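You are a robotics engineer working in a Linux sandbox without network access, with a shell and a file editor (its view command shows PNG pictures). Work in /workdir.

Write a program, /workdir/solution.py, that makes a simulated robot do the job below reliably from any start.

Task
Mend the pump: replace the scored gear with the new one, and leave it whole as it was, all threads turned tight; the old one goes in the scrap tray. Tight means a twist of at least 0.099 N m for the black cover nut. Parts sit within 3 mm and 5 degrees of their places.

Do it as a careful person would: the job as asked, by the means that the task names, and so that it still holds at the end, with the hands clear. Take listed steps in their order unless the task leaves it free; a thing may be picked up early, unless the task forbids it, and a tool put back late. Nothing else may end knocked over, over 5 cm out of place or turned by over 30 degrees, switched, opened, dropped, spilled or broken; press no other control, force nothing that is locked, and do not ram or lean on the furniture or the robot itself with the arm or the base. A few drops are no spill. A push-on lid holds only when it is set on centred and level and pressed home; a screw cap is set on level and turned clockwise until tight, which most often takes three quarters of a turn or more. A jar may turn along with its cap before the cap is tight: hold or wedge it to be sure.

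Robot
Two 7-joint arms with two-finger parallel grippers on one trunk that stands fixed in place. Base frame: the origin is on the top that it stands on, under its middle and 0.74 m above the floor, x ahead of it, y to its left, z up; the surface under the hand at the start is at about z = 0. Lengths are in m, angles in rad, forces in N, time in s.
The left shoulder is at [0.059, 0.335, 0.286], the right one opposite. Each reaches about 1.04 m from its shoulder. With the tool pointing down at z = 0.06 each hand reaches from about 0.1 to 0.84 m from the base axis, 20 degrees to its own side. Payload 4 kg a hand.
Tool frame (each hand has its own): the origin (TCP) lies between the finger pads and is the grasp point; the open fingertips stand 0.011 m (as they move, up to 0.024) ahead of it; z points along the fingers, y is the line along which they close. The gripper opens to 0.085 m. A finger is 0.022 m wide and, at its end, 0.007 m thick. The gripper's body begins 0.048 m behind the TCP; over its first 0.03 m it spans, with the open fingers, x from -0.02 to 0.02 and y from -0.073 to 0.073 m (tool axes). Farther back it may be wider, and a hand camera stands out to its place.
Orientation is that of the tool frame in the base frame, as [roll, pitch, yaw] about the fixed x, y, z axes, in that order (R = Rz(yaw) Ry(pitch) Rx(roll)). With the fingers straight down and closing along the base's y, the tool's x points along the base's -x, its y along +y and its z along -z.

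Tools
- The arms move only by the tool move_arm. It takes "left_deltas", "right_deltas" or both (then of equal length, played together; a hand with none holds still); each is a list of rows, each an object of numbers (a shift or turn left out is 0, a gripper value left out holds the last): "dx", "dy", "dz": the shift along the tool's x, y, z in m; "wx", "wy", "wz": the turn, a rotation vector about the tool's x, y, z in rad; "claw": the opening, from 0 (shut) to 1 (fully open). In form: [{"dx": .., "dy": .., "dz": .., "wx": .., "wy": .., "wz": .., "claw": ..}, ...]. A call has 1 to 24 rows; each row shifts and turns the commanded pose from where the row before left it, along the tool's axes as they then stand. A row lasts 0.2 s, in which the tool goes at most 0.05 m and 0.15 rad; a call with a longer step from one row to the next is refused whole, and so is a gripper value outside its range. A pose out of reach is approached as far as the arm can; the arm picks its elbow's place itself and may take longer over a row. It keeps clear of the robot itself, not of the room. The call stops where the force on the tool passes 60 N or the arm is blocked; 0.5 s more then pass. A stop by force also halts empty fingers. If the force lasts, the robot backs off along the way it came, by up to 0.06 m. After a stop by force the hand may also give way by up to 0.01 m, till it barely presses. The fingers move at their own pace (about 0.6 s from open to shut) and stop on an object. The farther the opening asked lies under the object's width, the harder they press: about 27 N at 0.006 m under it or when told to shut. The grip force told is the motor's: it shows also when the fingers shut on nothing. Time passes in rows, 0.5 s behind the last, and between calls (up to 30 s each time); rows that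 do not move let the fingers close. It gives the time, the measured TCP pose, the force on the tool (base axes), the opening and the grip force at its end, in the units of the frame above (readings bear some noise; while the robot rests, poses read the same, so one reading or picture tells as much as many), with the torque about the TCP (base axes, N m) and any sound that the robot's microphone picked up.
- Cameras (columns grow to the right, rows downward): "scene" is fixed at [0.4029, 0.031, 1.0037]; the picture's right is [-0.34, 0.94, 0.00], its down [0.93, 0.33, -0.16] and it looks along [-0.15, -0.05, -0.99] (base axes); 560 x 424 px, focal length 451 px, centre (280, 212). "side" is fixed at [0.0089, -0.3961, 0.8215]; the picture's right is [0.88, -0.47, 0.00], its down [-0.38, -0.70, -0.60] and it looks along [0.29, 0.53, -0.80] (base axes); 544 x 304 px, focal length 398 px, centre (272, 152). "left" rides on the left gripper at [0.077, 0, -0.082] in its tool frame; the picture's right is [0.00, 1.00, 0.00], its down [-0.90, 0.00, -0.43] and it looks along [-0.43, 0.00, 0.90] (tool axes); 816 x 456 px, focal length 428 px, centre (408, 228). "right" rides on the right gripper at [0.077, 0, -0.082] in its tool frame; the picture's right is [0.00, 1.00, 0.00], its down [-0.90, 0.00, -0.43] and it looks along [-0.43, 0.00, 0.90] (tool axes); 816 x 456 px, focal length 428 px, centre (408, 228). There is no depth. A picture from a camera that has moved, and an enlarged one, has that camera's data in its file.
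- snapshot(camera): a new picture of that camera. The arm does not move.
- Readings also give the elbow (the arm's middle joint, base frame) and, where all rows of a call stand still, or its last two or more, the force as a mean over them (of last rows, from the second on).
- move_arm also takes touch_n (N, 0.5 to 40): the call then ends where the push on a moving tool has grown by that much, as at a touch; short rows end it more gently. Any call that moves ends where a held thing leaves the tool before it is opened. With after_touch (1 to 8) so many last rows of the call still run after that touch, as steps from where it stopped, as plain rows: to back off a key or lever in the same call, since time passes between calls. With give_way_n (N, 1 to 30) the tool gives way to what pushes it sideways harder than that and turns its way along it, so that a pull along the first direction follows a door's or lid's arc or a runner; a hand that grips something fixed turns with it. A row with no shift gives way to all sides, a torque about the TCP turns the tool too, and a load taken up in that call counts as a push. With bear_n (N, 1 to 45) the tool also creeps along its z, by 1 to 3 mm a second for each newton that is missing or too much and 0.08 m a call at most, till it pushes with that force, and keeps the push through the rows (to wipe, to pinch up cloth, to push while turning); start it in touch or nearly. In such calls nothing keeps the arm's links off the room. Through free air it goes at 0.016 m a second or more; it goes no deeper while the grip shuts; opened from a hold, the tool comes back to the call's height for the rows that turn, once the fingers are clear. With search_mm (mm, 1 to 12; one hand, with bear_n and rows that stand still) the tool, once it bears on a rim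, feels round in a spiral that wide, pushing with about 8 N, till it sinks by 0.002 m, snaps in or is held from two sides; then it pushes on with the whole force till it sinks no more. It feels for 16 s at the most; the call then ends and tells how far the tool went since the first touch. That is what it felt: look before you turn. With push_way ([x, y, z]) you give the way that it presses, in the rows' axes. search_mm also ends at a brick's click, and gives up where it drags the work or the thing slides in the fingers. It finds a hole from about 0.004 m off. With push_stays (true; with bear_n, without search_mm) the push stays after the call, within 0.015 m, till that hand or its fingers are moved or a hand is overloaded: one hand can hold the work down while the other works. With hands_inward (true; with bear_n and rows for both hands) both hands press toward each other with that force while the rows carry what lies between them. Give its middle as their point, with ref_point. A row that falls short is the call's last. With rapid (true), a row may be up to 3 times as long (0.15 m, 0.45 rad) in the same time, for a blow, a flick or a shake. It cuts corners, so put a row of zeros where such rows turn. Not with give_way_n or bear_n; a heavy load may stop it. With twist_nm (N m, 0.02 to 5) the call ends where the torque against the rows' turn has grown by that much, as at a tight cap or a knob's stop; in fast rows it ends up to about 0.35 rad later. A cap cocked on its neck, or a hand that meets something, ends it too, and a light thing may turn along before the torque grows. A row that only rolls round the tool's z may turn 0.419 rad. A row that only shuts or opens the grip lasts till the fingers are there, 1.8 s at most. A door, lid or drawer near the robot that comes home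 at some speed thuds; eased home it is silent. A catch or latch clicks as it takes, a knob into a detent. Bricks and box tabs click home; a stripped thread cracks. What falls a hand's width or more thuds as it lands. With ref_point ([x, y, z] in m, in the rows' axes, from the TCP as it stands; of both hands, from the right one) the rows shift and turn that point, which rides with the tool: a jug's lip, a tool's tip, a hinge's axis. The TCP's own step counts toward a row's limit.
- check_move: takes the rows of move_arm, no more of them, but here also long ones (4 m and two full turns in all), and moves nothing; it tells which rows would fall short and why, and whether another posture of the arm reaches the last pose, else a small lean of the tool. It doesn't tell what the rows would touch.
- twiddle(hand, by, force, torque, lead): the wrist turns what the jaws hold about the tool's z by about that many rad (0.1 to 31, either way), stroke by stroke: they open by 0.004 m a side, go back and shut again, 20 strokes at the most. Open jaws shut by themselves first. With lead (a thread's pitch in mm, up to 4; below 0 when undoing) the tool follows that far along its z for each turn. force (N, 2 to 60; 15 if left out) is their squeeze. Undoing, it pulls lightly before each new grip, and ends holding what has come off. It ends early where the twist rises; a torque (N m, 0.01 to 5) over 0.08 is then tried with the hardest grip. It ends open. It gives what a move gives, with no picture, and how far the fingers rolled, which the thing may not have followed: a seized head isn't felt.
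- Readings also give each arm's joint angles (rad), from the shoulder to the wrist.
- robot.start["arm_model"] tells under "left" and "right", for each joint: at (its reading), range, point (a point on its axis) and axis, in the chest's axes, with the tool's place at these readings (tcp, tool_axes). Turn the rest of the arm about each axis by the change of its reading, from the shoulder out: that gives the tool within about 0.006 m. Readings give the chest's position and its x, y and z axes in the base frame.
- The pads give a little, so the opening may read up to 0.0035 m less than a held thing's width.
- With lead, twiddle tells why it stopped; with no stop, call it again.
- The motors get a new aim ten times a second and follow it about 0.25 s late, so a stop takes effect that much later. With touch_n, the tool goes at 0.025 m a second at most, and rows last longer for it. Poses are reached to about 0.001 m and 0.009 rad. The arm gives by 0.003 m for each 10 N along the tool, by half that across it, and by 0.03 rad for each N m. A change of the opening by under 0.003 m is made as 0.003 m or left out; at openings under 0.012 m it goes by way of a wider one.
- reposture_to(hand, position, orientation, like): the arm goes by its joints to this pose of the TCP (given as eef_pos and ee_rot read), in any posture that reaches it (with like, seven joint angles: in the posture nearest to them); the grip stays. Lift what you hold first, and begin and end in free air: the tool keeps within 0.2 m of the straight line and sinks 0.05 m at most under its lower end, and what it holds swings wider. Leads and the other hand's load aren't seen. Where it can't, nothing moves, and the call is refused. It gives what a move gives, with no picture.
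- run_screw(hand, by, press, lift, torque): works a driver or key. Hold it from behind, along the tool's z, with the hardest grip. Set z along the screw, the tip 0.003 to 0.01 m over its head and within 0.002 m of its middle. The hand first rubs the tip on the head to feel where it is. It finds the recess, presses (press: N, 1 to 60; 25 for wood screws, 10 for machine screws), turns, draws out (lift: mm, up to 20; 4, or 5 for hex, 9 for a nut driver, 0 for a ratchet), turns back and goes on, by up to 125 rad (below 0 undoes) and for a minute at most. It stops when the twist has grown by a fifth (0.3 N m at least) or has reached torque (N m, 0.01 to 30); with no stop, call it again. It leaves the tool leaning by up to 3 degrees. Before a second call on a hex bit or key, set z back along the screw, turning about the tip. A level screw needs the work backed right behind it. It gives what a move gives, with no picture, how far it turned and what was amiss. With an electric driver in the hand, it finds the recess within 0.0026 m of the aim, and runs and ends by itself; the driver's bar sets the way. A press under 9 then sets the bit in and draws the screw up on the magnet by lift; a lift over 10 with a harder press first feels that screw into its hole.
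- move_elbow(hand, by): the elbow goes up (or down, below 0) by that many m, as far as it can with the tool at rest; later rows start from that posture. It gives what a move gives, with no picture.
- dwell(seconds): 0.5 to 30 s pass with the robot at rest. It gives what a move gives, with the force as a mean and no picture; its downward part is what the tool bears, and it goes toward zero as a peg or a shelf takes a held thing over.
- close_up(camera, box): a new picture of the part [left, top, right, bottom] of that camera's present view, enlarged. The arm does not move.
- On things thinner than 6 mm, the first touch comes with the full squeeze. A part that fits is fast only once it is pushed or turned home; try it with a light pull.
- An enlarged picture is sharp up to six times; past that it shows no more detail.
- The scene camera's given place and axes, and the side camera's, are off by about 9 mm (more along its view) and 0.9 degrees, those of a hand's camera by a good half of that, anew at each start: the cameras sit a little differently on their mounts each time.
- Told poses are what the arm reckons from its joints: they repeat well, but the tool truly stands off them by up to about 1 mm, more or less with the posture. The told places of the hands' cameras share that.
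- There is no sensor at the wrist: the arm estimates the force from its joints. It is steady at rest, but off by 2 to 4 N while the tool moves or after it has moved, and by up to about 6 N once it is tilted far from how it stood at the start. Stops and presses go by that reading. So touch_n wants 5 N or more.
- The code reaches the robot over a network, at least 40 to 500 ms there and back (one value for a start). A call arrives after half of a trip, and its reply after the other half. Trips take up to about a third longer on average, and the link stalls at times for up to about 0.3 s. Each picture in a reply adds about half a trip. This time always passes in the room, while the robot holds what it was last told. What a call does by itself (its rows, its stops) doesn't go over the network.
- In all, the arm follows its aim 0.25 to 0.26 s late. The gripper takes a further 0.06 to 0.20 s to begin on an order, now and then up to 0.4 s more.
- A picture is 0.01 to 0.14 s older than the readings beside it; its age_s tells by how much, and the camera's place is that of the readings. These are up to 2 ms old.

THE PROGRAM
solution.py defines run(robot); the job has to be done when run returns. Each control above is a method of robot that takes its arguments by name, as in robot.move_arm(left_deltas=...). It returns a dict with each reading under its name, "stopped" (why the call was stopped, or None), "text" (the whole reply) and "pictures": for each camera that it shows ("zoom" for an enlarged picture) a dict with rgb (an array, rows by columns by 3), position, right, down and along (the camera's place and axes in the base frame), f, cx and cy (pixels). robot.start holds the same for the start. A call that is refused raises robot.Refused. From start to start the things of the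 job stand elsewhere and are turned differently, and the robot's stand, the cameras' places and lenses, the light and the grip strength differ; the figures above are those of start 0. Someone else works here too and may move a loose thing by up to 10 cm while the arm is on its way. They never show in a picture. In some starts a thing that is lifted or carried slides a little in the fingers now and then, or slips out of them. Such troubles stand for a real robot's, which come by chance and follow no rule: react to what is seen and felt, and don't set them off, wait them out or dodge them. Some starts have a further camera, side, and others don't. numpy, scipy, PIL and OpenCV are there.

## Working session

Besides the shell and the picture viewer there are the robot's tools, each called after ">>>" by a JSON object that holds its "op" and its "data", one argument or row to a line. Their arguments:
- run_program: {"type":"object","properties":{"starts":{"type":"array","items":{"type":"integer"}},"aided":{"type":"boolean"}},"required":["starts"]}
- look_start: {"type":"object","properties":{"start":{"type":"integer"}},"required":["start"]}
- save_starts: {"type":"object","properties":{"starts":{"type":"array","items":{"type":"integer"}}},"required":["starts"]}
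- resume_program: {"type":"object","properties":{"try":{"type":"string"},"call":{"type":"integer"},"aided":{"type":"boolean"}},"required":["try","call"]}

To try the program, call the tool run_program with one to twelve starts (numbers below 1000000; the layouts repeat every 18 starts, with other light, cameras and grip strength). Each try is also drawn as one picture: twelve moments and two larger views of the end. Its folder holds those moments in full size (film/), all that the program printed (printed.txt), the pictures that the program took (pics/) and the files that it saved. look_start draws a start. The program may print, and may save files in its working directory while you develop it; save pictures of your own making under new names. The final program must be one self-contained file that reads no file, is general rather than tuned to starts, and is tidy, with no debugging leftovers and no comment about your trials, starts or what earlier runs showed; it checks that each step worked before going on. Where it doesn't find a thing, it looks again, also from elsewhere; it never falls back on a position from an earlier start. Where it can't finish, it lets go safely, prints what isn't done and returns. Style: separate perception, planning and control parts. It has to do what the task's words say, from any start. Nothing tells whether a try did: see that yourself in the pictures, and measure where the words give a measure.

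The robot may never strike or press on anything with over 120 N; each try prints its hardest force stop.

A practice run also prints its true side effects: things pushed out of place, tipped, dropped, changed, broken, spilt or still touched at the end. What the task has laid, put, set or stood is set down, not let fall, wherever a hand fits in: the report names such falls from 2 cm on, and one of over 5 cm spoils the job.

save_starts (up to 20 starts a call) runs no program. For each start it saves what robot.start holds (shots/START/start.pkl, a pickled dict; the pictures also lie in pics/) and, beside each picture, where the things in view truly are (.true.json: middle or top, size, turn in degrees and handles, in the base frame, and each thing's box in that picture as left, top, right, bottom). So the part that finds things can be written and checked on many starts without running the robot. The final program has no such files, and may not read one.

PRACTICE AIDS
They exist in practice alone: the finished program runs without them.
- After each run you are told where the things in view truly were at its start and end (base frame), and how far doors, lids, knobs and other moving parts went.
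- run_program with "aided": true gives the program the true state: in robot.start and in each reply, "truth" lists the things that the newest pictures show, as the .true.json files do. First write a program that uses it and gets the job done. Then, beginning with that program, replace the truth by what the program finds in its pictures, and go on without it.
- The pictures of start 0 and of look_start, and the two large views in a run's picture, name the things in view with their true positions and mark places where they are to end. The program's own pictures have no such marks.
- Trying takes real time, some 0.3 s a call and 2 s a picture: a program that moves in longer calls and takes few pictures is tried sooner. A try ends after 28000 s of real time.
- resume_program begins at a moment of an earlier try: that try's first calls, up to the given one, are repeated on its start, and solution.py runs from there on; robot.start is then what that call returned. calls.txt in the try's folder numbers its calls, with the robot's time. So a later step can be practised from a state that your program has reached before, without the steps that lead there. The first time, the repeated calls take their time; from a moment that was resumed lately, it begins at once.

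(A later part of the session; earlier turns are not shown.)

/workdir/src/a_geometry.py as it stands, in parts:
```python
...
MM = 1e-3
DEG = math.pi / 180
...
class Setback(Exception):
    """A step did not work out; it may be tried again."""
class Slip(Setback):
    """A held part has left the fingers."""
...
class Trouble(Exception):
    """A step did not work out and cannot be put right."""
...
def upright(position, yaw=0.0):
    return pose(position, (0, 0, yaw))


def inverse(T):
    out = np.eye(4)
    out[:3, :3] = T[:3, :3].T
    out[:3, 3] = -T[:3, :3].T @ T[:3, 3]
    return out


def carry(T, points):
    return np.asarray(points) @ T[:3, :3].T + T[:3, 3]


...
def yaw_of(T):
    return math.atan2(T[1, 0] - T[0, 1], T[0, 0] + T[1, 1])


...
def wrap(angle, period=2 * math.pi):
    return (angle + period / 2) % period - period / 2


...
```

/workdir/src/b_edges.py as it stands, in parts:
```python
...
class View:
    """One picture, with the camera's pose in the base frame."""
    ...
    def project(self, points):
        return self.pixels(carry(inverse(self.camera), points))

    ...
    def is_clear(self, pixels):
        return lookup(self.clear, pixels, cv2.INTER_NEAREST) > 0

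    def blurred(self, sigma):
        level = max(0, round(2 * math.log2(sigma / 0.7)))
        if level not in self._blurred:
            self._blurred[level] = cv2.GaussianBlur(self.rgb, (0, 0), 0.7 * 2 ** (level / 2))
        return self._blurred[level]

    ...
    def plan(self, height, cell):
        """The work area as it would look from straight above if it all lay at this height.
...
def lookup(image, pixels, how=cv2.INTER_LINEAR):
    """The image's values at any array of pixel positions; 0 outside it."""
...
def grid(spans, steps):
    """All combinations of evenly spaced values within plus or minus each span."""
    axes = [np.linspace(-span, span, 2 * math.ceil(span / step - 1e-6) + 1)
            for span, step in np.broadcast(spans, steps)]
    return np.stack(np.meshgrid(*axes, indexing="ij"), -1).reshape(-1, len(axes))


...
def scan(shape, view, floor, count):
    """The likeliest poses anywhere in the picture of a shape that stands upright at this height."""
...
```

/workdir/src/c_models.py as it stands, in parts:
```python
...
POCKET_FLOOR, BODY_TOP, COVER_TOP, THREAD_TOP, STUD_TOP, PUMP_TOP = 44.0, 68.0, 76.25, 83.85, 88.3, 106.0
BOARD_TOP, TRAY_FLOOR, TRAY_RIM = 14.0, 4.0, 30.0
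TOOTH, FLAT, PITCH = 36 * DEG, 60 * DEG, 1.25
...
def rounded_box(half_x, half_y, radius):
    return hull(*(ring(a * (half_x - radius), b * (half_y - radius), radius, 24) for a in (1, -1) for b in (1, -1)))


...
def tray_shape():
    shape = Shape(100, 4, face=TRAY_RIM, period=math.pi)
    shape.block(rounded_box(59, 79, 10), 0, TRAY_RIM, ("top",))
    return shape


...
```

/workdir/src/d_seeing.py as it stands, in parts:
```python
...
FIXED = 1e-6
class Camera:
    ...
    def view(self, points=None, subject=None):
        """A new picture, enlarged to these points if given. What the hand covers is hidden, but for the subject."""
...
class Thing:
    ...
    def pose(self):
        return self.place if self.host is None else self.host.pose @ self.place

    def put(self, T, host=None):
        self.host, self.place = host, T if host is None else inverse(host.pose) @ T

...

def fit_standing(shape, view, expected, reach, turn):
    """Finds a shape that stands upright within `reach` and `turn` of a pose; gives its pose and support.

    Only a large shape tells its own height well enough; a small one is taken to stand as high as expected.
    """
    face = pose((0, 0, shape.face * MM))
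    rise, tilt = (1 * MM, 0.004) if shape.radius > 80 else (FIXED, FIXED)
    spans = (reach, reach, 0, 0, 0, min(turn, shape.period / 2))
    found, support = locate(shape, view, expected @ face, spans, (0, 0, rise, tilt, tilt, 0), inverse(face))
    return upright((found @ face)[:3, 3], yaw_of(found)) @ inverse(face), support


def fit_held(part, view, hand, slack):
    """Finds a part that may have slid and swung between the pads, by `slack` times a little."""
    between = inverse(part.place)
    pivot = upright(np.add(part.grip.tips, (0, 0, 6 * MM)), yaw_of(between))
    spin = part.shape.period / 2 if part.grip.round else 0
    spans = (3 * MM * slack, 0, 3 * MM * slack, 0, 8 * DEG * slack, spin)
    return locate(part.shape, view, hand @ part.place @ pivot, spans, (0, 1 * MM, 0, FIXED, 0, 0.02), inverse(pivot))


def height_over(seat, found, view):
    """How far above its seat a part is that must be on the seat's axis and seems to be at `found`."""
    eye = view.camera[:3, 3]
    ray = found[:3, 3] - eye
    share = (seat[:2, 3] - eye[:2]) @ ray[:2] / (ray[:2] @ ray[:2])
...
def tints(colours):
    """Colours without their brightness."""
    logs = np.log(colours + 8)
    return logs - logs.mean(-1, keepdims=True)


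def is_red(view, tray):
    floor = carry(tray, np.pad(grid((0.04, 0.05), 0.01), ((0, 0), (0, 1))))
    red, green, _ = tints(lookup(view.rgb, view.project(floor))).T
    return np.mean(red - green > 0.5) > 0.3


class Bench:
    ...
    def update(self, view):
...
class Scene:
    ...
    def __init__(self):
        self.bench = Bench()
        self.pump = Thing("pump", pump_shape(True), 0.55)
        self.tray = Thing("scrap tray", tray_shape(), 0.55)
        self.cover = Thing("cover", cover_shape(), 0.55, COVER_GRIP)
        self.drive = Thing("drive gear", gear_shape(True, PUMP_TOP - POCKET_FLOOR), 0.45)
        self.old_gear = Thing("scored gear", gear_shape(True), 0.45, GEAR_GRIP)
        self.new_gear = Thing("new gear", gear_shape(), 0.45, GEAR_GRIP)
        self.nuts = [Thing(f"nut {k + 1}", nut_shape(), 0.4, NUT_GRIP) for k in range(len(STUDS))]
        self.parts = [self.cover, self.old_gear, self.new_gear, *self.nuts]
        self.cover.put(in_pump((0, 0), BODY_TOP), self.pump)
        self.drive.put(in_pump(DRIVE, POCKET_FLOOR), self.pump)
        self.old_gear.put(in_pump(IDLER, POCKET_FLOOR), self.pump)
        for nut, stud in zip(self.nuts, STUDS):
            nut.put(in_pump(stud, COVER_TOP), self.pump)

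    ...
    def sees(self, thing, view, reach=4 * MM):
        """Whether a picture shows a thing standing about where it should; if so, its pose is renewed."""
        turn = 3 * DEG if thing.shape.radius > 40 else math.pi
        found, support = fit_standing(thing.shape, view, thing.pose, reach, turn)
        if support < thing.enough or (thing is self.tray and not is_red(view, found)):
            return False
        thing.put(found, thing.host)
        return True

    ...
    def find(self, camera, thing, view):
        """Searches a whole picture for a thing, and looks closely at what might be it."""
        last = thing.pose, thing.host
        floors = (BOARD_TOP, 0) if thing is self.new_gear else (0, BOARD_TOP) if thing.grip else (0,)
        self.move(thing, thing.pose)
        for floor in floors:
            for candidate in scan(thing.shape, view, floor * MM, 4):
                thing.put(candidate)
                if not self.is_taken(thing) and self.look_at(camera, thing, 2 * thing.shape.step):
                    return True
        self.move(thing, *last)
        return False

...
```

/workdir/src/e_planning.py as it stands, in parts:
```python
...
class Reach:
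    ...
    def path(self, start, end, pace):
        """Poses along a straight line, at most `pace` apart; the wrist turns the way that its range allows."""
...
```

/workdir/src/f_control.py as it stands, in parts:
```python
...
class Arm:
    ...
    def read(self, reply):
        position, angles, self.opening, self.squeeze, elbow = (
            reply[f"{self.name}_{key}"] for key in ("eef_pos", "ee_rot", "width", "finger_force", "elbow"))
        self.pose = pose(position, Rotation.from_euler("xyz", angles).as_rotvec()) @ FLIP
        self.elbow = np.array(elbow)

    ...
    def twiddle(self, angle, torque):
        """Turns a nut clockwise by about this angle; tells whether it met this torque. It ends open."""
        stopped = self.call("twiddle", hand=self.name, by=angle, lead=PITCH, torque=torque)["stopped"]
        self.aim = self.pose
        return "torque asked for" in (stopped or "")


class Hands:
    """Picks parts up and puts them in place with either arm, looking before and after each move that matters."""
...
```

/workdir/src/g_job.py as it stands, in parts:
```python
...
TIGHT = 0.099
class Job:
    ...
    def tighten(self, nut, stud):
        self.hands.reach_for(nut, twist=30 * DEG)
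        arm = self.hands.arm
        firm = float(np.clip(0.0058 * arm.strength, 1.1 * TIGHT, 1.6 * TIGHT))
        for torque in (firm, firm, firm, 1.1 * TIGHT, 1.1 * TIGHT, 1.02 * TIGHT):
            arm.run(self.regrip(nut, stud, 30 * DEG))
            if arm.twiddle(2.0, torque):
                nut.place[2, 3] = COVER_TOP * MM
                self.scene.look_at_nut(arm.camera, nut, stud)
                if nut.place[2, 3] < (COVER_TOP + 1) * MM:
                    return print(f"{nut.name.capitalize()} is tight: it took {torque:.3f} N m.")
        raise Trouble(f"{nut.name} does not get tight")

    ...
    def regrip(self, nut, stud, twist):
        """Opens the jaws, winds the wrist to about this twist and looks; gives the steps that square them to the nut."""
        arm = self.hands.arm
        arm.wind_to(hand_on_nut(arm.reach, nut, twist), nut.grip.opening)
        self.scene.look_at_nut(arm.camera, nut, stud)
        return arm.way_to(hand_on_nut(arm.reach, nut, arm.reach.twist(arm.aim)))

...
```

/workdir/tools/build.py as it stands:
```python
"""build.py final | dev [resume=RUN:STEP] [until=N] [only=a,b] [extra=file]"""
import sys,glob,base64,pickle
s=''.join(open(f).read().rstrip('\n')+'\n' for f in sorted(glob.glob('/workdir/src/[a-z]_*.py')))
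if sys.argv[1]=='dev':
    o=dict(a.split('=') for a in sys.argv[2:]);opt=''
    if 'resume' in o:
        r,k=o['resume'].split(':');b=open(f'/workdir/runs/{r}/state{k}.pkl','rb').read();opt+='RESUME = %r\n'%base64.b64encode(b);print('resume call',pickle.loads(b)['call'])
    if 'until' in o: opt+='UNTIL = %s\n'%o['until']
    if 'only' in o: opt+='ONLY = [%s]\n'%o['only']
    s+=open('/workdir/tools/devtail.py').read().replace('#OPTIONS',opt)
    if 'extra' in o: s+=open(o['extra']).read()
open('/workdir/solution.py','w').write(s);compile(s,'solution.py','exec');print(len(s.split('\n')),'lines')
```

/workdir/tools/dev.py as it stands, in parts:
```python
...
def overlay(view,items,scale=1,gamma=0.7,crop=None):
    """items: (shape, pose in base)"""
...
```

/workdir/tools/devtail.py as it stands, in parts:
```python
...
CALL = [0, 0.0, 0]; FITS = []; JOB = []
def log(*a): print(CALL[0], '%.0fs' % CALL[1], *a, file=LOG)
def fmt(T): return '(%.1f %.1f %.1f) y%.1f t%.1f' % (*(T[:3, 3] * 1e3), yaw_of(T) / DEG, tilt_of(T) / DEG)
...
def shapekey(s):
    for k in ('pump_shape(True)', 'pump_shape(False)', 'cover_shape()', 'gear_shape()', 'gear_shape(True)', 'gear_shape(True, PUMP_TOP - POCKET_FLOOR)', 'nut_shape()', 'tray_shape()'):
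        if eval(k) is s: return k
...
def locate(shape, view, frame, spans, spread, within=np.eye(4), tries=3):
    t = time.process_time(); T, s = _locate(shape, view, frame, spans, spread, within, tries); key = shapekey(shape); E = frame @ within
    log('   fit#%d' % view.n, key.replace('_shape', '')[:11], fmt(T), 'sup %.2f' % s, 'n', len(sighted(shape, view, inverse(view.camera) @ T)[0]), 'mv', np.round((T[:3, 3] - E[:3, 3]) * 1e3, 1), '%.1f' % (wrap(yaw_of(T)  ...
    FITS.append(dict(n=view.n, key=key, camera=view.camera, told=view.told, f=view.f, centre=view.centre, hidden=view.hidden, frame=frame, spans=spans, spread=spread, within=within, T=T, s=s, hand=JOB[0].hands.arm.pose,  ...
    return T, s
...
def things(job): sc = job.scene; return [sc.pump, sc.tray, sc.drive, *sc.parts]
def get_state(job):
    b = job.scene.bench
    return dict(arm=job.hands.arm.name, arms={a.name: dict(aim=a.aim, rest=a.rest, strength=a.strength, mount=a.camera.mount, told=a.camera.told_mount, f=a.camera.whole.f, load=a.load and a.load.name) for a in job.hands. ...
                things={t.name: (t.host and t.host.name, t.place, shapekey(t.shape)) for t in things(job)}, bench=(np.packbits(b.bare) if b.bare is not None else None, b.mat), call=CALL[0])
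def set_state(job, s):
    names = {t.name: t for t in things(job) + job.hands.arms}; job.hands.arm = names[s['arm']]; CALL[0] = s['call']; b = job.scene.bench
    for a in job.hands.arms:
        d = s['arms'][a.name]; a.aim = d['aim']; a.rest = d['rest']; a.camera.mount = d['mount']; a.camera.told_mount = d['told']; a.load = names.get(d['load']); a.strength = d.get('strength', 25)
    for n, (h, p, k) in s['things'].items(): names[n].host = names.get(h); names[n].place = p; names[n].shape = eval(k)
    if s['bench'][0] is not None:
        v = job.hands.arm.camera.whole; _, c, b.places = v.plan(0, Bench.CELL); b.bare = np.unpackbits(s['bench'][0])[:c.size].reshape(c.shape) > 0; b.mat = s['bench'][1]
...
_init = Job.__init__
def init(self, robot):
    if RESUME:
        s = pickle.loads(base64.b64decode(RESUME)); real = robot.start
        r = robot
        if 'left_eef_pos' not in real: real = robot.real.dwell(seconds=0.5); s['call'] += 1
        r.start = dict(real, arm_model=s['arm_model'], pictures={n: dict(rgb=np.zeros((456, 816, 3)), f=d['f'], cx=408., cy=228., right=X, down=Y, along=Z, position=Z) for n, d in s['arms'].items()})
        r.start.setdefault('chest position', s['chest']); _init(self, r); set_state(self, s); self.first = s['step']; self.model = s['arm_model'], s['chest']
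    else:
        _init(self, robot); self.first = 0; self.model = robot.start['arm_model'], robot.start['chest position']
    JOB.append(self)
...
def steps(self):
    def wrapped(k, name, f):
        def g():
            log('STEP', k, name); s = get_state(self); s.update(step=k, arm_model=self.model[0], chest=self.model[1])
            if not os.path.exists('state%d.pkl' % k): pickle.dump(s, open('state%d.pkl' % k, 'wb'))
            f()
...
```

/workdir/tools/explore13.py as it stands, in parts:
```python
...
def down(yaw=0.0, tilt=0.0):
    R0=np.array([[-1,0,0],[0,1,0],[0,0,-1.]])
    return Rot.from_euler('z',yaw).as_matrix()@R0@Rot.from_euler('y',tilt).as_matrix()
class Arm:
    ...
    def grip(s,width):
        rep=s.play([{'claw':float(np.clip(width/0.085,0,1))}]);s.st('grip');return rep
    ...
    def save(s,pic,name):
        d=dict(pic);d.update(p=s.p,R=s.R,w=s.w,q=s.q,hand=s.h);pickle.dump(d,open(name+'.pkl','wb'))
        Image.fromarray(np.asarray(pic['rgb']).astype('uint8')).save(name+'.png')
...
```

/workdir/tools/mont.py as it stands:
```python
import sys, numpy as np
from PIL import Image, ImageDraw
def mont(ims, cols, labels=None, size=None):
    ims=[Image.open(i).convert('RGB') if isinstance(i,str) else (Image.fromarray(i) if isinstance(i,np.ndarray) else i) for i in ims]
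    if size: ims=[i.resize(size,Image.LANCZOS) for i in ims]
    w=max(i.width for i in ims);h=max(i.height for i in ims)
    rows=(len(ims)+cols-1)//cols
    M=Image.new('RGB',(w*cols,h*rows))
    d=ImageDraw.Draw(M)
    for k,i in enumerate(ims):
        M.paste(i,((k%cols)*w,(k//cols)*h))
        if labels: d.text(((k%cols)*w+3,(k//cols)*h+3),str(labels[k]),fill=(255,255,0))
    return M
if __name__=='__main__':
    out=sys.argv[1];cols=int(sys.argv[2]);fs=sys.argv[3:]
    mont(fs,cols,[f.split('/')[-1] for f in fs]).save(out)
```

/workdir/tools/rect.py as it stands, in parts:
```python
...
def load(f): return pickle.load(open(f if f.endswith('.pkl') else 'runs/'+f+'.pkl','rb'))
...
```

View /workdir/runs/018_start26/film.png

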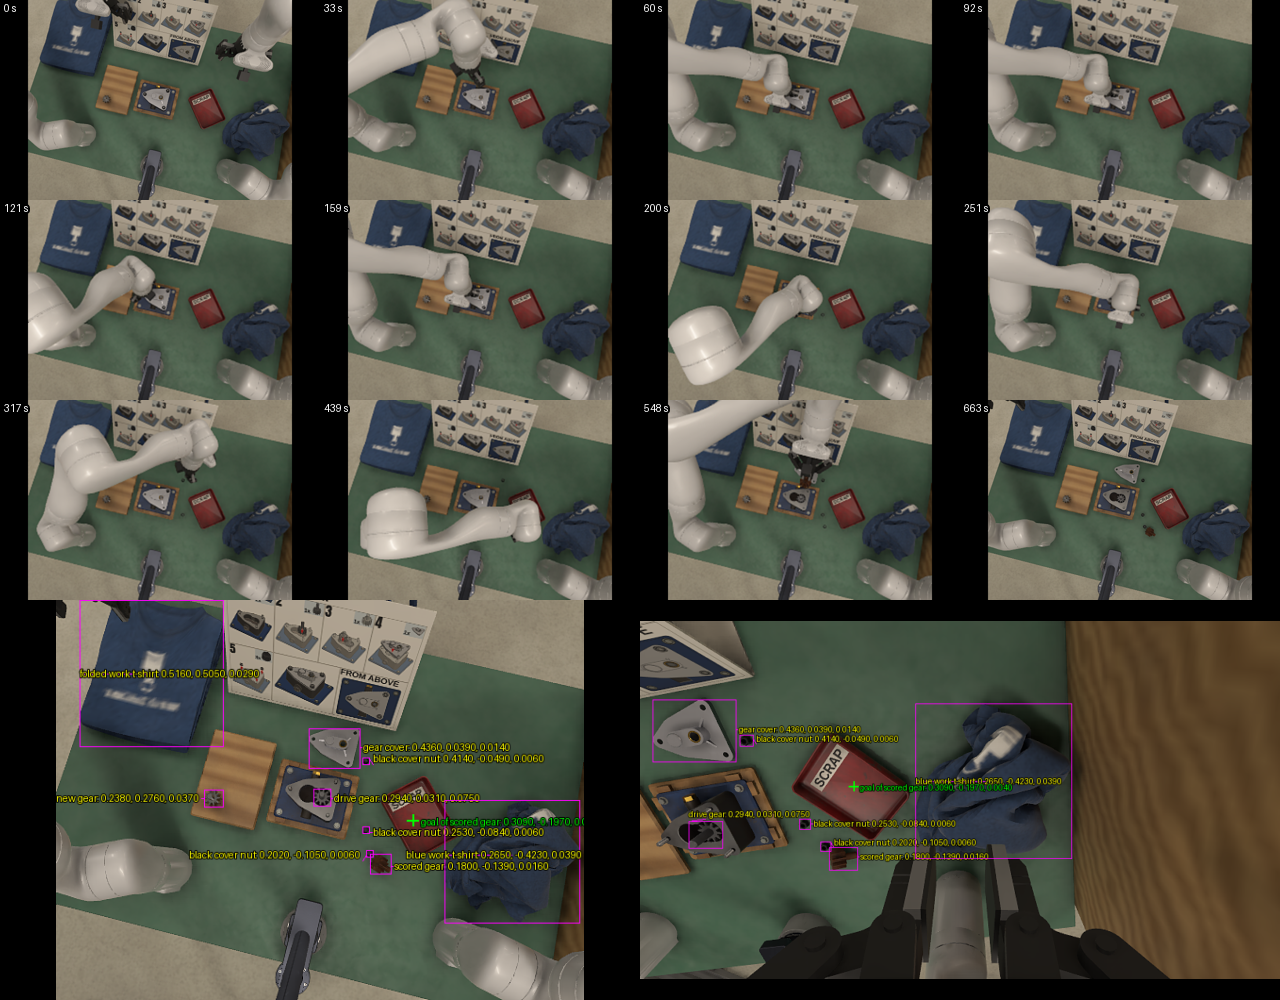

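```bash
cd /workdir && awk '/STEP 5/{f=1} f' runs/018_start26/log.txt | grep -E "gear\(\)|SETB|STOP|sound" | cut -c1-200 | head -22; echo; sed -n '/^32[4-9] /p;/^33[0-2] /p' runs/018_start26/log.txt | cut -c1-240; for s in 19 21 23; do echo == $s; python - <<E
import pickle,numpy as np
F=pickle.load(open('runs/018_start$s/fits.pkl','rb'))
for f in F:
    if f['load'] and f['spans'][2]>0:
        E=f['frame']@f['within'];d=(f['T'][:3,3]-E[:3,3])*1e3
        if np.abs(d).max()>1.5: print(f['n'],f['key'],np.round(d,1),round(f['s'],2))
E
done
```

```text
249 489s    fit#83 gear() (304.9 -182.2 119.9) y18.7 t0.1 sup 0.88 n 522 mv [-0.1  0.2 -0.2] 0.0 TRUE [ 305. -182.  142.] -89.0 0
255 500s    fit#87 gear() (304.5 -181.4 113.0) y21.3 t1.8 sup 0.83 n 579 mv [-0.7  1.5 -6.8] 2.8 TRUE [ 305. -182.  136.] -87.0 2
262 511s    fit#91 gear() (304.4 -183.2 120.4) y18.6 t0.2 sup 0.84 n 577 mv [-0.   0.1  0. ] 0.0 TRUE [ 304. -183.  143.] -89.0 0
268 522s    fit#95 gear() (304.6 -183.1 120.9) y19.7 t0.3 sup 0.82 n 576 mv [-0.  0.  0.] 0.0 TRUE [ 305. -183.  143.] -88.0 0
274 532s    fit#99 gear() (305.7 -182.1 120.5) y18.5 t0.4 sup 0.83 n 574 mv [-0.  0. -0.] -0.0 TRUE [ 305. -182.  143.] -89.0 0
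280 543s    fit#103 gear() (303.9 -179.5 116.8) y18.9 t4.4 sup 0.85 n 592 mv [-1.5  3.3 -3.2] 0.5 TRUE [ 305. -181.  139.] -89.0 4
284 548s SETBACK the place for the scored gear does not stay in sight
286 553s    fit#107 gear() (305.9 -183.0 121.9) y18.4 t0.3 sup 0.80 n 594 mv [-0.   0.1 -0.1] 0.0 TRUE [ 306. -183.  145.] -90.0 0
292 564s    fit#111 gear() (301.3 -183.7 119.0) y18.3 t0.6 sup 0.80 n 610 mv [-0.2  0.4 -1.8] 0.1 TRUE [ 302. -184.  142.] -90.0 1
298 574s    fit#115 gear() (305.2 -182.2 121.8) y18.6 t0.3 sup 0.83 n 612 mv [-0.  0.  0.] 0.0 TRUE [ 305. -182.  145.] -89.0 0
304 584s    fit#119 gear() (303.9 -183.6 120.1) y18.5 t0.5 sup 0.81 n 611 mv [-0.2  0.6 -2.3] 0.1 TRUE [ 304. -184.  143.] -90.0 1
310 594s    fit#123 gear() (304.9 -183.7 121.7) y18.2 t0.1 sup 0.82 n 611 mv [-0.1  0.1 -0. ] -0.0 TRUE [ 305. -183.  144.] -90.0 0
316 605s    fit#127 gear() (302.1 -183.8 121.6) y18.2 t0.2 sup 0.82 n 610 mv [-0.   0.1 -0. ] 0.0 TRUE [ 302. -183.  144.] -90.0 0
320 610s SETBACK the place for the scored gear does not stay in sight
322 615s    fit#131 gear() (305.2 -183.0 122.4) y18.6 t0.3 sup 0.83 n 609 mv [-0.   0.1  0. ] -0.0 TRUE [ 305. -182.  145.] -89.0 0
328 625s    fit#135 gear() (305.4 -182.2 122.4) y18.5 t0.1 sup 0.78 n 611 mv [-0.   0.1  0. ] -0.0 TRUE [ 305. -182.  145.] -90.0 0
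330 629s   l move 18  (325.3 -14.5 330.5) y-160.1 t22.2 err [ -4.7 -34.5 -29.5] [  9 -58 348] w 0.0 ff 29 F [-2 -1 -1] q [-0.6  1.9] STOP stopped in row 15 (left hand): the held thing left the tool; t
330 629s SETBACK the scored gear has left the fingers
339 636s    fit#141 gear() (182.0 -125.4 -0.0) y17.3 t0.0 sup 0.12 n 870 mv [-1.5 -2.  -0. ] -8.7 TRUE [ 180. -139.   16.] 14.0 120
340 636s    fit#142 gear() (500.6 29.4 -0.0) y-17.9 t0.0 sup 0.06 n 838 mv [ 2.4 -2.4 -0. ] -17.9 TRUE [294.  31.  75.] -72.0 0
341 636s    fit#143 gear() (494.4 31.8 14.0) y-18.2 t0.0 sup 0.08 n 838 mv [ 2.1  0.9 -0. ] -18.2 TRUE [294.  31.  75.] -72.0 0
342 636s    fit#144 gear() (267.0 -336.2 14.0) y44.5 t0.0 sup 0.05 n 805 mv [-0.  -0.1 -0. ] 18.4 TRUE [ 180. -139.   16.] 14.0 120

324 620s   l move 18  (330.4 19.2 360.5) y-179.9 t25.7 err [ 0.4 -0.8  0.5] [7 4 0] w 12.4 ff 36 F [-2  0 -1] q [-0.7  2.2]  
326 620s    fit#134 tray() (305.1 -182.0 0.8) y126.6 t0.1 sup 0.84 n 134 mv [ 2.6 -3.3  0.8] -1.2 TRUE [ 305. -183.   15.] -53.0 0
327 625s   l move 18  (304.8 -180.7 189.2) y-66.3 t8.1 err [ 0.5 -0.3  0.4] [ 0  1 -2] w 12.4 ff 36 F [0 0 0] q [-0.1 -0. ]  
328 625s    fit#135 gear() (305.4 -182.2 122.4) y18.5 t0.1 sup 0.78 n 611 mv [-0.   0.1  0. ] -0.0 TRUE [ 305. -182.  145.] -90.0 0
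329 625s    fit#136 tray() (304.6 -182.1 -0.4) y127.1 t0.0 sup 0.90 n 110 mv [-0.4 -0.1 -1.2] 0.4 TRUE [ 305. -183.   15.] -53.0 0
330 629s   l move 18  (325.3 -14.5 330.5) y-160.1 t22.2 err [ -4.7 -34.5 -29.5] [  9 -58 348] w 0.0 ff 29 F [-2 -1 -1] q [-0.6  1.9] STOP stopped in row 15 (left hand): the held thing left the tool; the commanded pose is now the meas 
330 629s SETBACK the scored gear has left the fingers
331 630s   l move 1  (325.3 -14.7 330.3) y-160.0 t22.2 err [ 0.  -0.2 -0.2] [1 0 1] w 21.9 ff 0 F [-1 -1 -1] q [-0.6  1.9]  
332 630s    fit#137 pump(False) (294.1 50.9 0.4) y0.1 t0.1 sup 0.92 n 763 mv [ 0.  -0.7 -0.1] -0.1 TRUE [294.  52.  51.] -90.0 0
== 19
51 nut_shape() [-0.8  1.4 -1.7] 0.7
53 nut_shape() [ 0.8 -1.3  1.7] 0.76
128 gear_shape() [-0.8  1.5 -1.4] 0.8
134 gear_shape() [-0.7  1.4 -5.7] 0.83
200 gear_shape() [-0.1  0.2 -3.9] 0.83
220 gear_shape() [-0.8  1.7 -0.3] 0.81
240 cover_shape() [-0.1 -0.7 -2.5] 0.83
265 nut_shape() [ 1.9 -0.  -1.9] 0.62
279 nut_shape() [ 2.1  0.  -2.3] 0.52
== 21
46 nut_shape() [-1.1  1.6 -2.7] 0.64
48 nut_shape() [ 0.9 -1.6  2.1] 0.68
== 23
28 nut_shape() [-0.6  0.2 -1.7] 0.62
52 nut_shape() [-0.9  1.6 -2. ] 0.74
107 nut_shape() [ 2.1 -0.5 -2.4] 0.69
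123 nut_shape() [ 1.6  0.1 -1.4] 0.67
```

```bash
cd /workdir && cat > tools/fits.py <<'E'
from dev import *
from mont import mont
from PIL import Image
def pics(run): return [f for f in sorted(glob.glob(f'/workdir/runs/{run}/pics/*.png')) if not os.path.basename(f).startswith('000')]
def fits(run): return pickle.load(open(f'/workdir/runs/{run}/fits.pkl','rb'))
def viewof(run,f):
    rgb=np.array(Image.open(pics(run)[f['n']-1]).convert('RGB'))
    v=View(dict(rgb=rgb,f=f['f'],cx=f['centre'][0]+.5,cy=f['centre'][1]+.5),f['camera'])
    for h in f['hidden']: cv2.fillConvexPoly(v.clear,h,0)
    return v
def show(items,out='view/o.png',cols=2,size=None,crop=None,scale=1):
    ims=[]
    for run,n in items:
        F=[f for f in fits(run) if f['n']==n];v=viewof(run,F[0])
        ims.append(overlay(v,[(eval(f['key']),f['T']) for f in F],crop=crop,scale=scale))
    mont(ims,cols,[f'{r} {n}' for r,n in items],size).save('/workdir/'+out)
E
ls runs/018_start21/pics | head -5; ls runs/018_start21/pics | wc -l; cd tools && python -c "
from fits import *
show([('018_start21',88),('018_start21',94),('018_start19',97),('018_start19',92)],size=(612,342))"
```

```text
000_left.json
000_left.png
000_right.json
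000_right.png
000_scene.json
222
```

View /workdir/view/o.png

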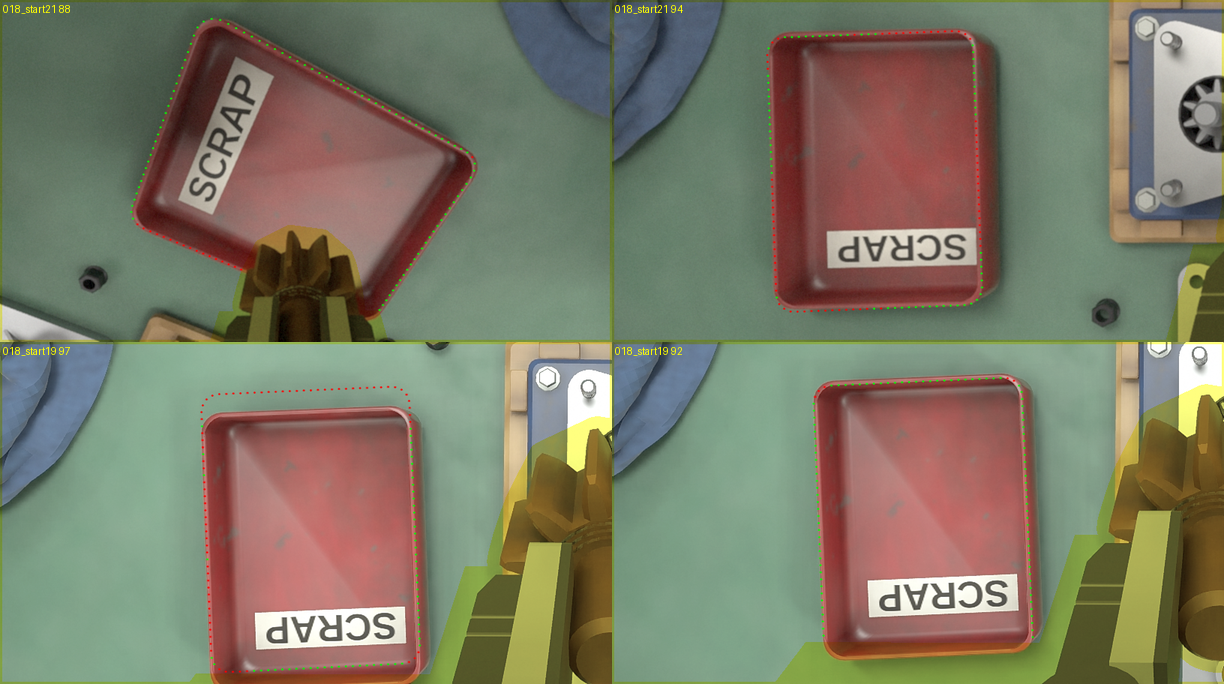

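```bash
cd /workdir/tools && python -c "
from fits import *
show([('018_start19',51),('018_start19',53),('018_start19',265),('018_start19',279),('018_start23',107),('018_start21',46)],cols=3,crop=(400,330))"; cd ..; grep -E -A9 "fit#265 " runs/018_start19/log.txt | cut -c1-170;  grep -E -B3 -A12 "fit#279 " runs/018_start19/log.txt | cut -c1-170
```

```text
584 990s    fit#265 nut() (258.2 9.4 103.0) y-119.9 t2.1 sup 0.62 n 225 mv [ 1.9 -0.  -1.9] 0.1 TRUE [255.  10. 110.] 150.0 1
585 992s   r move 2  (255.6 11.4 128.7) y179.6 t1.8 err [0.4 0.6 0.4] [ 7  1 -3] w 12.8 ff 25 F [ 0 -2 -1] q [-0.4  1.9]  
586 993s   r move 2  (255.3 10.3 124.8) y179.6 t1.9 err [ 0.1 -0.5 -0.5] [-1  3 -2] w 12.8 ff 25 F [ 0 -1 -2] q [-0.4  1.9]  
587 994s   r move 2  (254.7 10.6 123.2) y179.9 t1.6 err [-0.5 -0.2 -0.1] [-2 -2  4] w 12.8 ff 25 F [ 0 -1 -2] q [-0.4  1.9]  
588 995s   r move 2  (254.8 11.3 123.0) y179.9 t1.6 err [-0.4  0.5  0.7] [-2 -2  4] w 12.8 ff 24 F [ 0 -1 -2] q [-0.4  1.9]  
589 996s   r move 2  (255.7 10.8 121.5) y179.9 t1.6 err [0.5 0.  0.2] [-2 -2  4] w 12.8 ff 25 F [ 0 -1 -3] q [-0.4  1.9]  
590 998s   r move 2  (255.3 10.9 120.2) y179.4 t1.6 err [ 0.1  0.1 -0.6] [-2 -2 -5] w 12.8 ff 25 F [ 0  0 -3] q [-0.4  1.9]  
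591 998s   r move 1 tou 7 (255.4 10.6 118.2) y179.4 t1.6 err [ 0.2 -0.2 -0.2] [-2 -2 -5] w 12.8 ff 25 F [ 0  0 -3] q [-0.4  1.9]  
592 1000s   r move 5 tou 7 (255.6 11.0 115.7) y179.4 t1.6 err [0.4 0.2 4.2] [-2 -2 -5] w 12.8 ff 25 F [-1  0 -1] q [-0.4  1.9] STOP stopped in row 4 (right hand): the for
593 1004s   r move 18  (255.1 9.7 115.6) y-60.4 t1.3 err [-0.7 -0.4  0.7] [3 4 4] w 12.8 ff 25 F [ 0 -1  0] q [ 0.8 -1.6]  
638 1118s    fit#277 nut() (330.5 10.4 121.0) y-60.0 t0.7 sup 0.69 n 221 mv [-0.6 -0.5 -0.1] 0.2 TRUE [330.  11. 127.] -150.0 0
639 1118s    fit#278 pump(True) (293.6 53.4 0.9) y-0.2 t0.3 sup 0.86 n 508 mv [ 0.1 -0.2  0.2] -0.0 TRUE [293.  54.  51.] -90.0 0
640 1120s   r move 3  (331.2 11.0 133.1) y179.9 t0.6 err [-0.1  0.3 -0.3] [3 3 2] w 12.8 ff 25 F [-1  0  0] q [-0.6  1.8]  
641 1120s    fit#279 nut() (333.2 11.0 102.6) y-60.1 t0.4 sup 0.52 n 244 mv [ 2.1  0.  -2.3] -0.0 TRUE [330.  12. 111.] -150.0 1
642 1121s   r move 2  (329.8 10.6 129.4) y179.9 t0.7 err [ 0.2 -0.1 -0.3] [ 3 -9  1] w 12.8 ff 25 F [-1  1  0] q [-0.6  1.8]  
643 1122s   r move 2  (329.8 10.7 127.4) y179.9 t0.1 err [0.2 0.  0.7] [-2  4  1] w 12.8 ff 25 F [-1  0 -1] q [-0.6  1.8]  
644 1124s   r move 2  (329.0 11.2 124.6) y-180.0 t0.1 err [-0.6  0.5 -0.1] [-2  2  3] w 12.8 ff 25 F [-2 -1 -1] q [-0.6  1.8]  
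645 1125s   r move 2  (330.0 10.9 123.8) y179.6 t0.3 err [0.4 0.2 0.1] [ 0 -3 -5] w 12.8 ff 24 F [-2 -1 -1] q [-0.6  1.8]  
646 1126s   r move 2  (330.0 10.6 122.6) y179.6 t0.3 err [ 0.4 -0.1 -0.1] [ 0 -3 -5] w 12.8 ff 25 F [-3 -1 -1] q [-0.6  1.8]  
647 1127s   r move 2  (330.0 10.7 122.7) y179.6 t0.3 err [0.4 0.  0.5] [ 0 -3 -5] w 12.8 ff 25 F [-2 -1 -1] q [-0.6  1.8]  
648 1128s   r move 2  (329.1 10.4 121.2) y-179.9 t0.3 err [-0.5 -0.3 -0.5] [3 5 4] w 12.8 ff 25 F [-2 -2 -1] q [-0.6  1.9]  
649 1129s   r move 1 tou 7 (329.2 10.3 118.8) y-179.9 t0.3 err [-0.4 -0.4 -0.9] [3 5 4] w 12.8 ff 24 F [-2 -2 -1] q [-0.6  1.9]  
650 1131s   r move 5 tou 7 (329.1 10.5 116.4) y-179.9 t0.3 err [-0.5 -0.2  2.7] [3 5 4] w 12.8 ff 24 F [-2 -2  0] q [-0.6  1.9] STOP stopped in row 5 (right hand): the fo
651 1135s   r move 18  (332.5 9.0 116.4) y-59.8 t0.2 err [-0.1  0.3  0.8] [ 2 -4  2] w 12.8 ff 25 F [-1 -1 -2] q [ 0.6 -1.6]  
652 1140s   r move 20  (331.3 10.4 110.6) y179.7 t0.1 err [-0.  -0.2 -0.3] [ 2  2 -1] w 20.4 ff 0 F [ 0 -1  0] q [-0.6  1.8]  
653 1140s    fit#280 pump(True) (293.4 53.1 0.5) y-0.1 t0.3 sup 0.82 n 434 mv [-0.1 -0.6 -0.4] 0.1 TRUE [293.  54.  51.] -90.0 0
```

View /workdir/view/o.png

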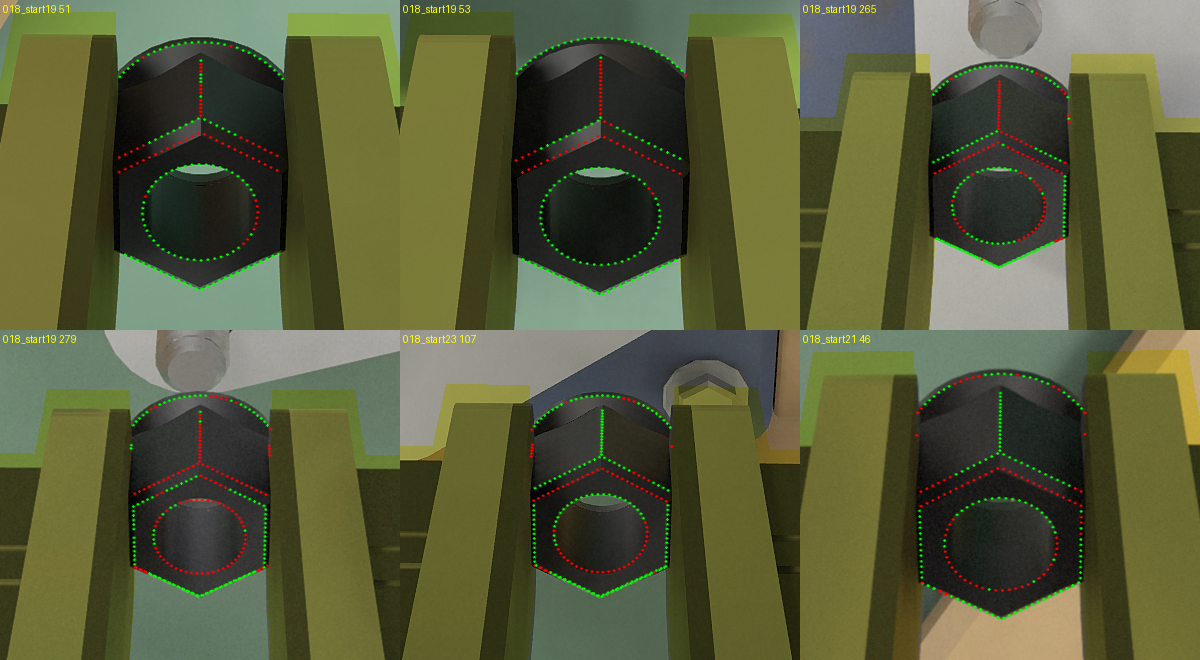

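```bash
cd /workdir && python - <<'E'
import re
def sub(f,a,b):
    s=open(f).read(); assert s.count(a)==1,(f,a,s.count(a)); open(f,'w').write(s.replace(a,b))
D='src/d_seeing.py'
sub(D,'''    """Finds a part that may have slid and swung between the pads, by `slack` times a little."""
    between = inverse(part.place)
    pivot = upright(np.add(part.grip.tips, (0, 0, 6 * MM)), yaw_of(between))
    spin = part.shape.period / 2 if part.grip.round else 0
    spans = (3 * MM * slack, 0, 3 * MM * slack, 0, 8 * DEG * slack, spin)
    return locate(part.shape, view, hand @ part.place @ pivot, spans, (0, 1 * MM, 0, FIXED, 0, 0.02), inverse(pivot))
''','''    """Finds a part that may have slid and swung between the pads, by `slack` times a little.

    A small part doesn't tell its distance from the camera, so it is taken to have slid straight down.
    """
    between = inverse(part.place)
    pivot = upright(np.add(part.grip.tips, (0, 0, 6 * MM)), yaw_of(between))
    spin = part.shape.period / 2 if part.grip.round else 0
    across = 3 * MM * slack if part.shape.radius > 15 else 0
    spans = (across, 0, 3 * MM * slack, 0, 8 * DEG * slack, spin)
    spread = (FIXED, 1 * MM, 0, FIXED, 0, 0.02)
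    return locate(part.shape, view, hand @ part.place @ pivot, spans, spread, inverse(pivot))
''')
sub(D,'''def is_red(view, tray):
    floor = carry(tray, np.pad(grid((0.04, 0.05), 0.01), ((0, 0), (0, 1))))
    red, green, _ = tints(lookup(view.rgb, view.project(floor))).T
    return np.mean(red - green > 0.5) > 0.3
''','''def is_red(colours):
    red, green, blue = np.moveaxis(tints(colours), -1, 0)
    return np.minimum(red - green, red - 2 * green + blue) > 0.15


def is_red_inside(view, tray):
    pixels = view.project(carry(tray, grid((0.05, 0.07, 0), 0.005) + TRAY_RIM * MM * Z))
    pixels = pixels[view.is_clear(pixels)]
    return len(pixels) > 100 and is_red(lookup(view.blurred(2), pixels)).mean() > 0.5


def red_patch(view):
    """The pose of the largest red patch in a picture, with y along its length; a list of one or none."""
    image, clear, places = view.plan(TRAY_RIM * MM, 2 * MM)
    red = cv2.medianBlur((is_red(image) & clear).astype(np.uint8), 3)
    _, labels, sizes, _ = cv2.connectedComponentsWithStats(red)
    if sizes[1:, 4].max(initial=0) < 1000:
        return []
    centre, (wide, long), turn = cv2.minAreaRect(places[labels == 1 + sizes[1:, 4].argmax()][:, :2])
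    return [upright((*centre, 0), (turn + (90 if wide > long else 0)) * DEG)]
''')
sub(D,'''tray_shape(), 0.55)''','''tray_shape(), 0.4)''')
sub(D,'''not is_red(view, found)''','''not is_red_inside(view, found)''')
sub(D,'''            for candidate in scan(thing.shape, view, floor * MM, 4):''','''            for candidate in red_patch(view) if thing is self.tray else scan(thing.shape, view, floor * MM, 4):''')
sub('src/c_models.py','rounded_box(59, 79, 10)','rounded_box(59.5, 79.5, 10)')
G='src/g_job.py'
s=open(G).read();a=s.index('        for torque in (firm, firm');b=s.index('        raise Trouble(f"{nut.name} does not get tight")')
s=s[:a]+'''        squaring = self.regrip(nut, stud, 30 * DEG)
        for torque in (firm,) * 8 + (1.1 * TIGHT,) * 3:
            arm.run(squaring)
            before = yaw_of(nut.pose)
            held = arm.twiddle(2.0, torque)
            if held:
                nut.place[2, 3] = COVER_TOP * MM
            turned = abs(wrap(yaw_of(arm.pose) - before, FLAT))
            squaring = self.regrip(nut, stud, 30 * DEG)
            if held and turned < 4 * DEG and nut.place[2, 3] < (COVER_TOP + 2.5) * MM:
                return print(f"{nut.name.capitalize()} is tight: it stands firm against {torque:.3f} N m.")
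'''+s[b:]
s=s.replace('''            turned = abs(wrap(yaw_of(arm.pose) - before, FLAT))
            squaring = self.regrip(nut, stud, 30 * DEG)
''','''            nut.put(upright(nut.pose[:3, 3], yaw_of(arm.pose)), self.scene.pump)
            squaring = self.regrip(nut, stud, 30 * DEG)
            turned = abs(wrap(yaw_of(nut.pose) - before, FLAT))
''')
open(G,'w').write(s)
E
cd tools && cat > t11.py <<'E'
from fits import *
for run in ('018_start19','018_start21','018_start23','018_start26'):
    F=fits(run)
    for f in [f for f in F if f['key']=='tray_shape()'][:7]:
        v=viewof(run,f);T,s=fit_standing(tray_shape(),v,f['frame']@f['within'],10*MM,3*DEG)
        p=red_patch(v)
        print(run[-2:],f['n'],fmt(T),'%.2f'%s,is_red_inside(v,T),[fmt(x) for x in p])
E
python t11.py
```

```text
19 12 (295.5 51.5 0.1) yaw -0.0 tilt 0.0 0.76 False []Traceback (most recent call last):
  File "/workdir/tools/t11.py", line 6, in <module>
    p=red_patch(v)
  File "/workdir/src/d_seeing.py", line 152, in red_patch
    centre, (wide, long), turn = cv2.minAreaRect(places[labels == 1 + sizes[1:, 4].argmax()][:, :2])
                                 ~~~~~~~~~~~~~~~^^^^^^^^^^^^^^^^^^^^^^^^^^^^^^^^^^^^^^^^^^^^^^^^^^^^
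cv2.error: OpenCV(4.12.0) /io/opencv/modules/imgproc/src/convhull.cpp:143: error: (-215:Assertion failed) total >= 0 && (depth == CV_32F || depth == CV_32S) in function 'convexHull'
```

```bash
cd /workdir && sed -i 's/cv2.minAreaRect(places\[labels == 1 + sizes\[1:, 4\].argmax()\]\[:, :2\])/cv2.minAreaRect(np.float32(places[labels == 1 + sizes[1:, 4].argmax(), :2]))/' src/d_seeing.py && cd tools && python t11.py
```

```text
19 12 (295.5 51.5 0.1) yaw -0.0 tilt 0.0 0.76 False []
19 13 (343.5 -148.9 -0.2) yaw 93.1 tilt 0.0 0.97 True ['(343.1 -146.7 0.0) yaw 93.0 tilt 0.0']
19 89 (344.5 -150.4 -2.2) yaw 92.7 tilt 0.0 0.97 True ['(344.0 -150.2 0.0) yaw 93.0 tilt 0.0']
19 91 (339.5 238.3 0.0) yaw 0.0 tilt 0.0 0.47 False []
19 92 (345.1 -148.6 -0.1) yaw 93.1 tilt 0.0 0.97 True ['(340.0 -146.6 0.0) yaw 93.0 tilt 0.0']
19 94 (344.2 -147.9 0.3) yaw 93.0 tilt 0.0 0.78 True ['(344.4 -150.2 0.0) yaw 93.1 tilt 0.0']
19 96 (339.1 238.3 0.0) yaw -0.0 tilt 0.0 0.47 False []
21 12 (324.6 -242.5 1.1) yaw 91.3 tilt 0.0 0.92 True ['(325.0 -238.0 0.0) yaw 90.0 tilt 0.0']
21 88 (326.1 -242.9 -2.3) yaw 91.1 tilt 0.0 0.94 True ['(325.5 -244.2 0.0) yaw 91.3 tilt 0.0']
21 90 (324.4 -242.2 1.3) yaw 91.2 tilt 0.0 0.94 True ['(324.7 -238.6 0.0) yaw 91.2 tilt 0.0']
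21 92 (326.2 -244.8 -2.3) yaw 91.2 tilt 0.0 0.76 True ['(325.6 -244.0 0.0) yaw 91.3 tilt 0.0']
21 94 (324.5 -242.3 1.1) yaw 91.2 tilt 0.0 0.94 True ['(325.0 -238.0 0.0) yaw 90.0 tilt 0.0']
21 95 (252.7 173.3 -0.0) yaw -0.1 tilt 0.0 0.45 False []
21 96 (384.7 369.3 0.0) yaw -0.1 tilt 0.0 0.44 False []
23 12 (263.1 -311.2 0.5) yaw 62.0 tilt 0.0 0.90 True ['(266.6 -307.1 0.0) yaw 62.1 tilt 0.0']
23 86 (264.6 -311.7 -2.3) yaw 61.4 tilt 0.0 0.78 True ['(266.3 -312.7 0.0) yaw 61.9 tilt 0.0']
26 12 (305.9 -182.1 0.2) yaw 126.4 tilt 0.0 0.95 True ['(303.5 -181.3 0.0) yaw 126.5 tilt 0.0']
26 84 (304.8 -183.1 0.4) yaw 128.5 tilt 0.0 0.66 True ['(305.2 -185.1 0.0) yaw 126.6 tilt 0.0']
26 86 (305.6 -182.0 0.5) yaw 126.4 tilt 0.0 0.93 True ['(303.3 -181.4 0.0) yaw 126.5 tilt 0.0']
26 88 (305.1 -183.3 -0.4) yaw 126.5 tilt 0.0 0.97 True ['(305.5 -184.5 0.0) yaw 126.5 tilt 0.0']
26 90 (306.1 -182.1 0.5) yaw 126.5 tilt 0.0 0.92 True ['(303.7 -181.4 0.0) yaw 126.5 tilt 0.0']
26 92 (305.1 -183.6 -0.1) yaw 126.5 tilt 0.0 0.97 True ['(305.3 -184.5 0.0) yaw 126.5 tilt 0.0']
26 94 (305.9 -183.4 -0.1) yaw 127.0 tilt 0.0 0.97 True ['(305.4 -181.2 0.0) yaw 126.9 tilt 0.0']
```

```bash
cd /workdir && python - <<'E'
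def sub(f,a,b):
    s=open(f).read(); assert s.count(a)==1,(f,a,s.count(a)); open(f,'w').write(s.replace(a,b))
D='src/d_seeing.py'
sub(D,'''def fit_standing(shape, view, expected, reach, turn):
    """Finds a shape that stands upright within `reach` and `turn` of a pose; gives its pose and support.

    Only a large shape tells its own height well enough; a small one is taken to stand as high as expected.
    """
    face = pose((0, 0, shape.face * MM))
    rise, tilt = (1 * MM, 0.004) if shape.radius > 80 else (FIXED, FIXED)
''','''def fit_standing(shape, view, expected, reach, turn, rise=FIXED):
    """Finds a shape that stands upright within `reach`, `turn` and `rise` of a pose; gives its pose and support."""
    face = pose((0, 0, shape.face * MM))
    tilt = 4 * rise
''')
sub(D,'''fit_standing(thing.shape, view, thing.pose, reach, turn)''','''fit_standing(thing.shape, view, thing.pose, reach, turn, 1 * MM if thing is self.pump else FIXED)''')
T='tools/devtail.py'
sub(T,'''            log('STEP', k, name); s =''','''            log('STEP', k, name); NOW[0] = k
            if self.pending: p, self.pending = self.pending, None; raise p
            s =''')
sub(T,'''self.first = s['step']; self.model''','''self.first = s['step']
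        if 'setback' in s: self.pending = Slip([t for t in things(self) if t.name == s['setback']][0]) if s['setback'] else Setback('resumed')
        self.model''')
sub(T,'''def init(self, robot):
''','''NOW = [0]
_recover = Hands.recover
def recover(self, setback):
    s = get_state(JOB[0]); s.update(step=NOW[0], arm_model=JOB[0].model[0], chest=JOB[0].model[1], setback=getattr(setback, 'part', None) and setback.part.name)
    pickle.dump(s, open('stateS%d.pkl' % CALL[0], 'wb')); return _recover(self, setback)
Hands.recover = recover
def init(self, robot):
    self.pending = None
''')
sub(T,'''things={t.name: (t.host and t.host.name, t.place, shapekey(t.shape)) for t in things(job)},''','''things={t.name: (t.host and t.host.name, t.place, shapekey(t.shape)) for t in things(job)}, former={t.name: (t.former[0], t.former[1] and t.former[1].name) for t in things(job) if t.former},''')
sub(T,'''    if s['bench'][0] is not None:''','''    for n, (p, h) in s.get('former', {}).items(): names[n].former = p, names.get(h)
    if s['bench'][0] is not None:''')
E
cat > tools/rep.py <<'E'
"""rep.py RUNPREFIX : setbacks, slides and jumps per start"""
import sys,glob,pickle,re,numpy as np
for d in sorted(glob.glob(f'/workdir/runs/{sys.argv[1]}_start*'),key=lambda d:int(d.split('start')[-1])):
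    out=[];step=''
    for l in open(d+'/log.txt'):
        if ' STEP ' in l: step=l.split()[3]
        if 'SETBACK' in l or 'REFUSED' in l or 'Error' in l: out.append(f'[{step}] '+l.strip()[:100].replace('SETBACK ',''))
    sl=[]
    for f in pickle.load(open(d+'/fits.pkl','rb')):
        if f['load'] and f['spans'][2]>0 and f['s']>.4:
            E=f['frame']@f['within'];m=(f['T'][:3,3]-E[:3,3])*1e3
            if np.abs(m).max()>1.5: sl.append(f"#{f['n']}{f['key'][:3]}{np.round(m,1)}")
    print(d.split('/')[-1],'|'.join(out),' '.join(sl))
E
python tools/build.py dev
```

```text
1621 lines
```

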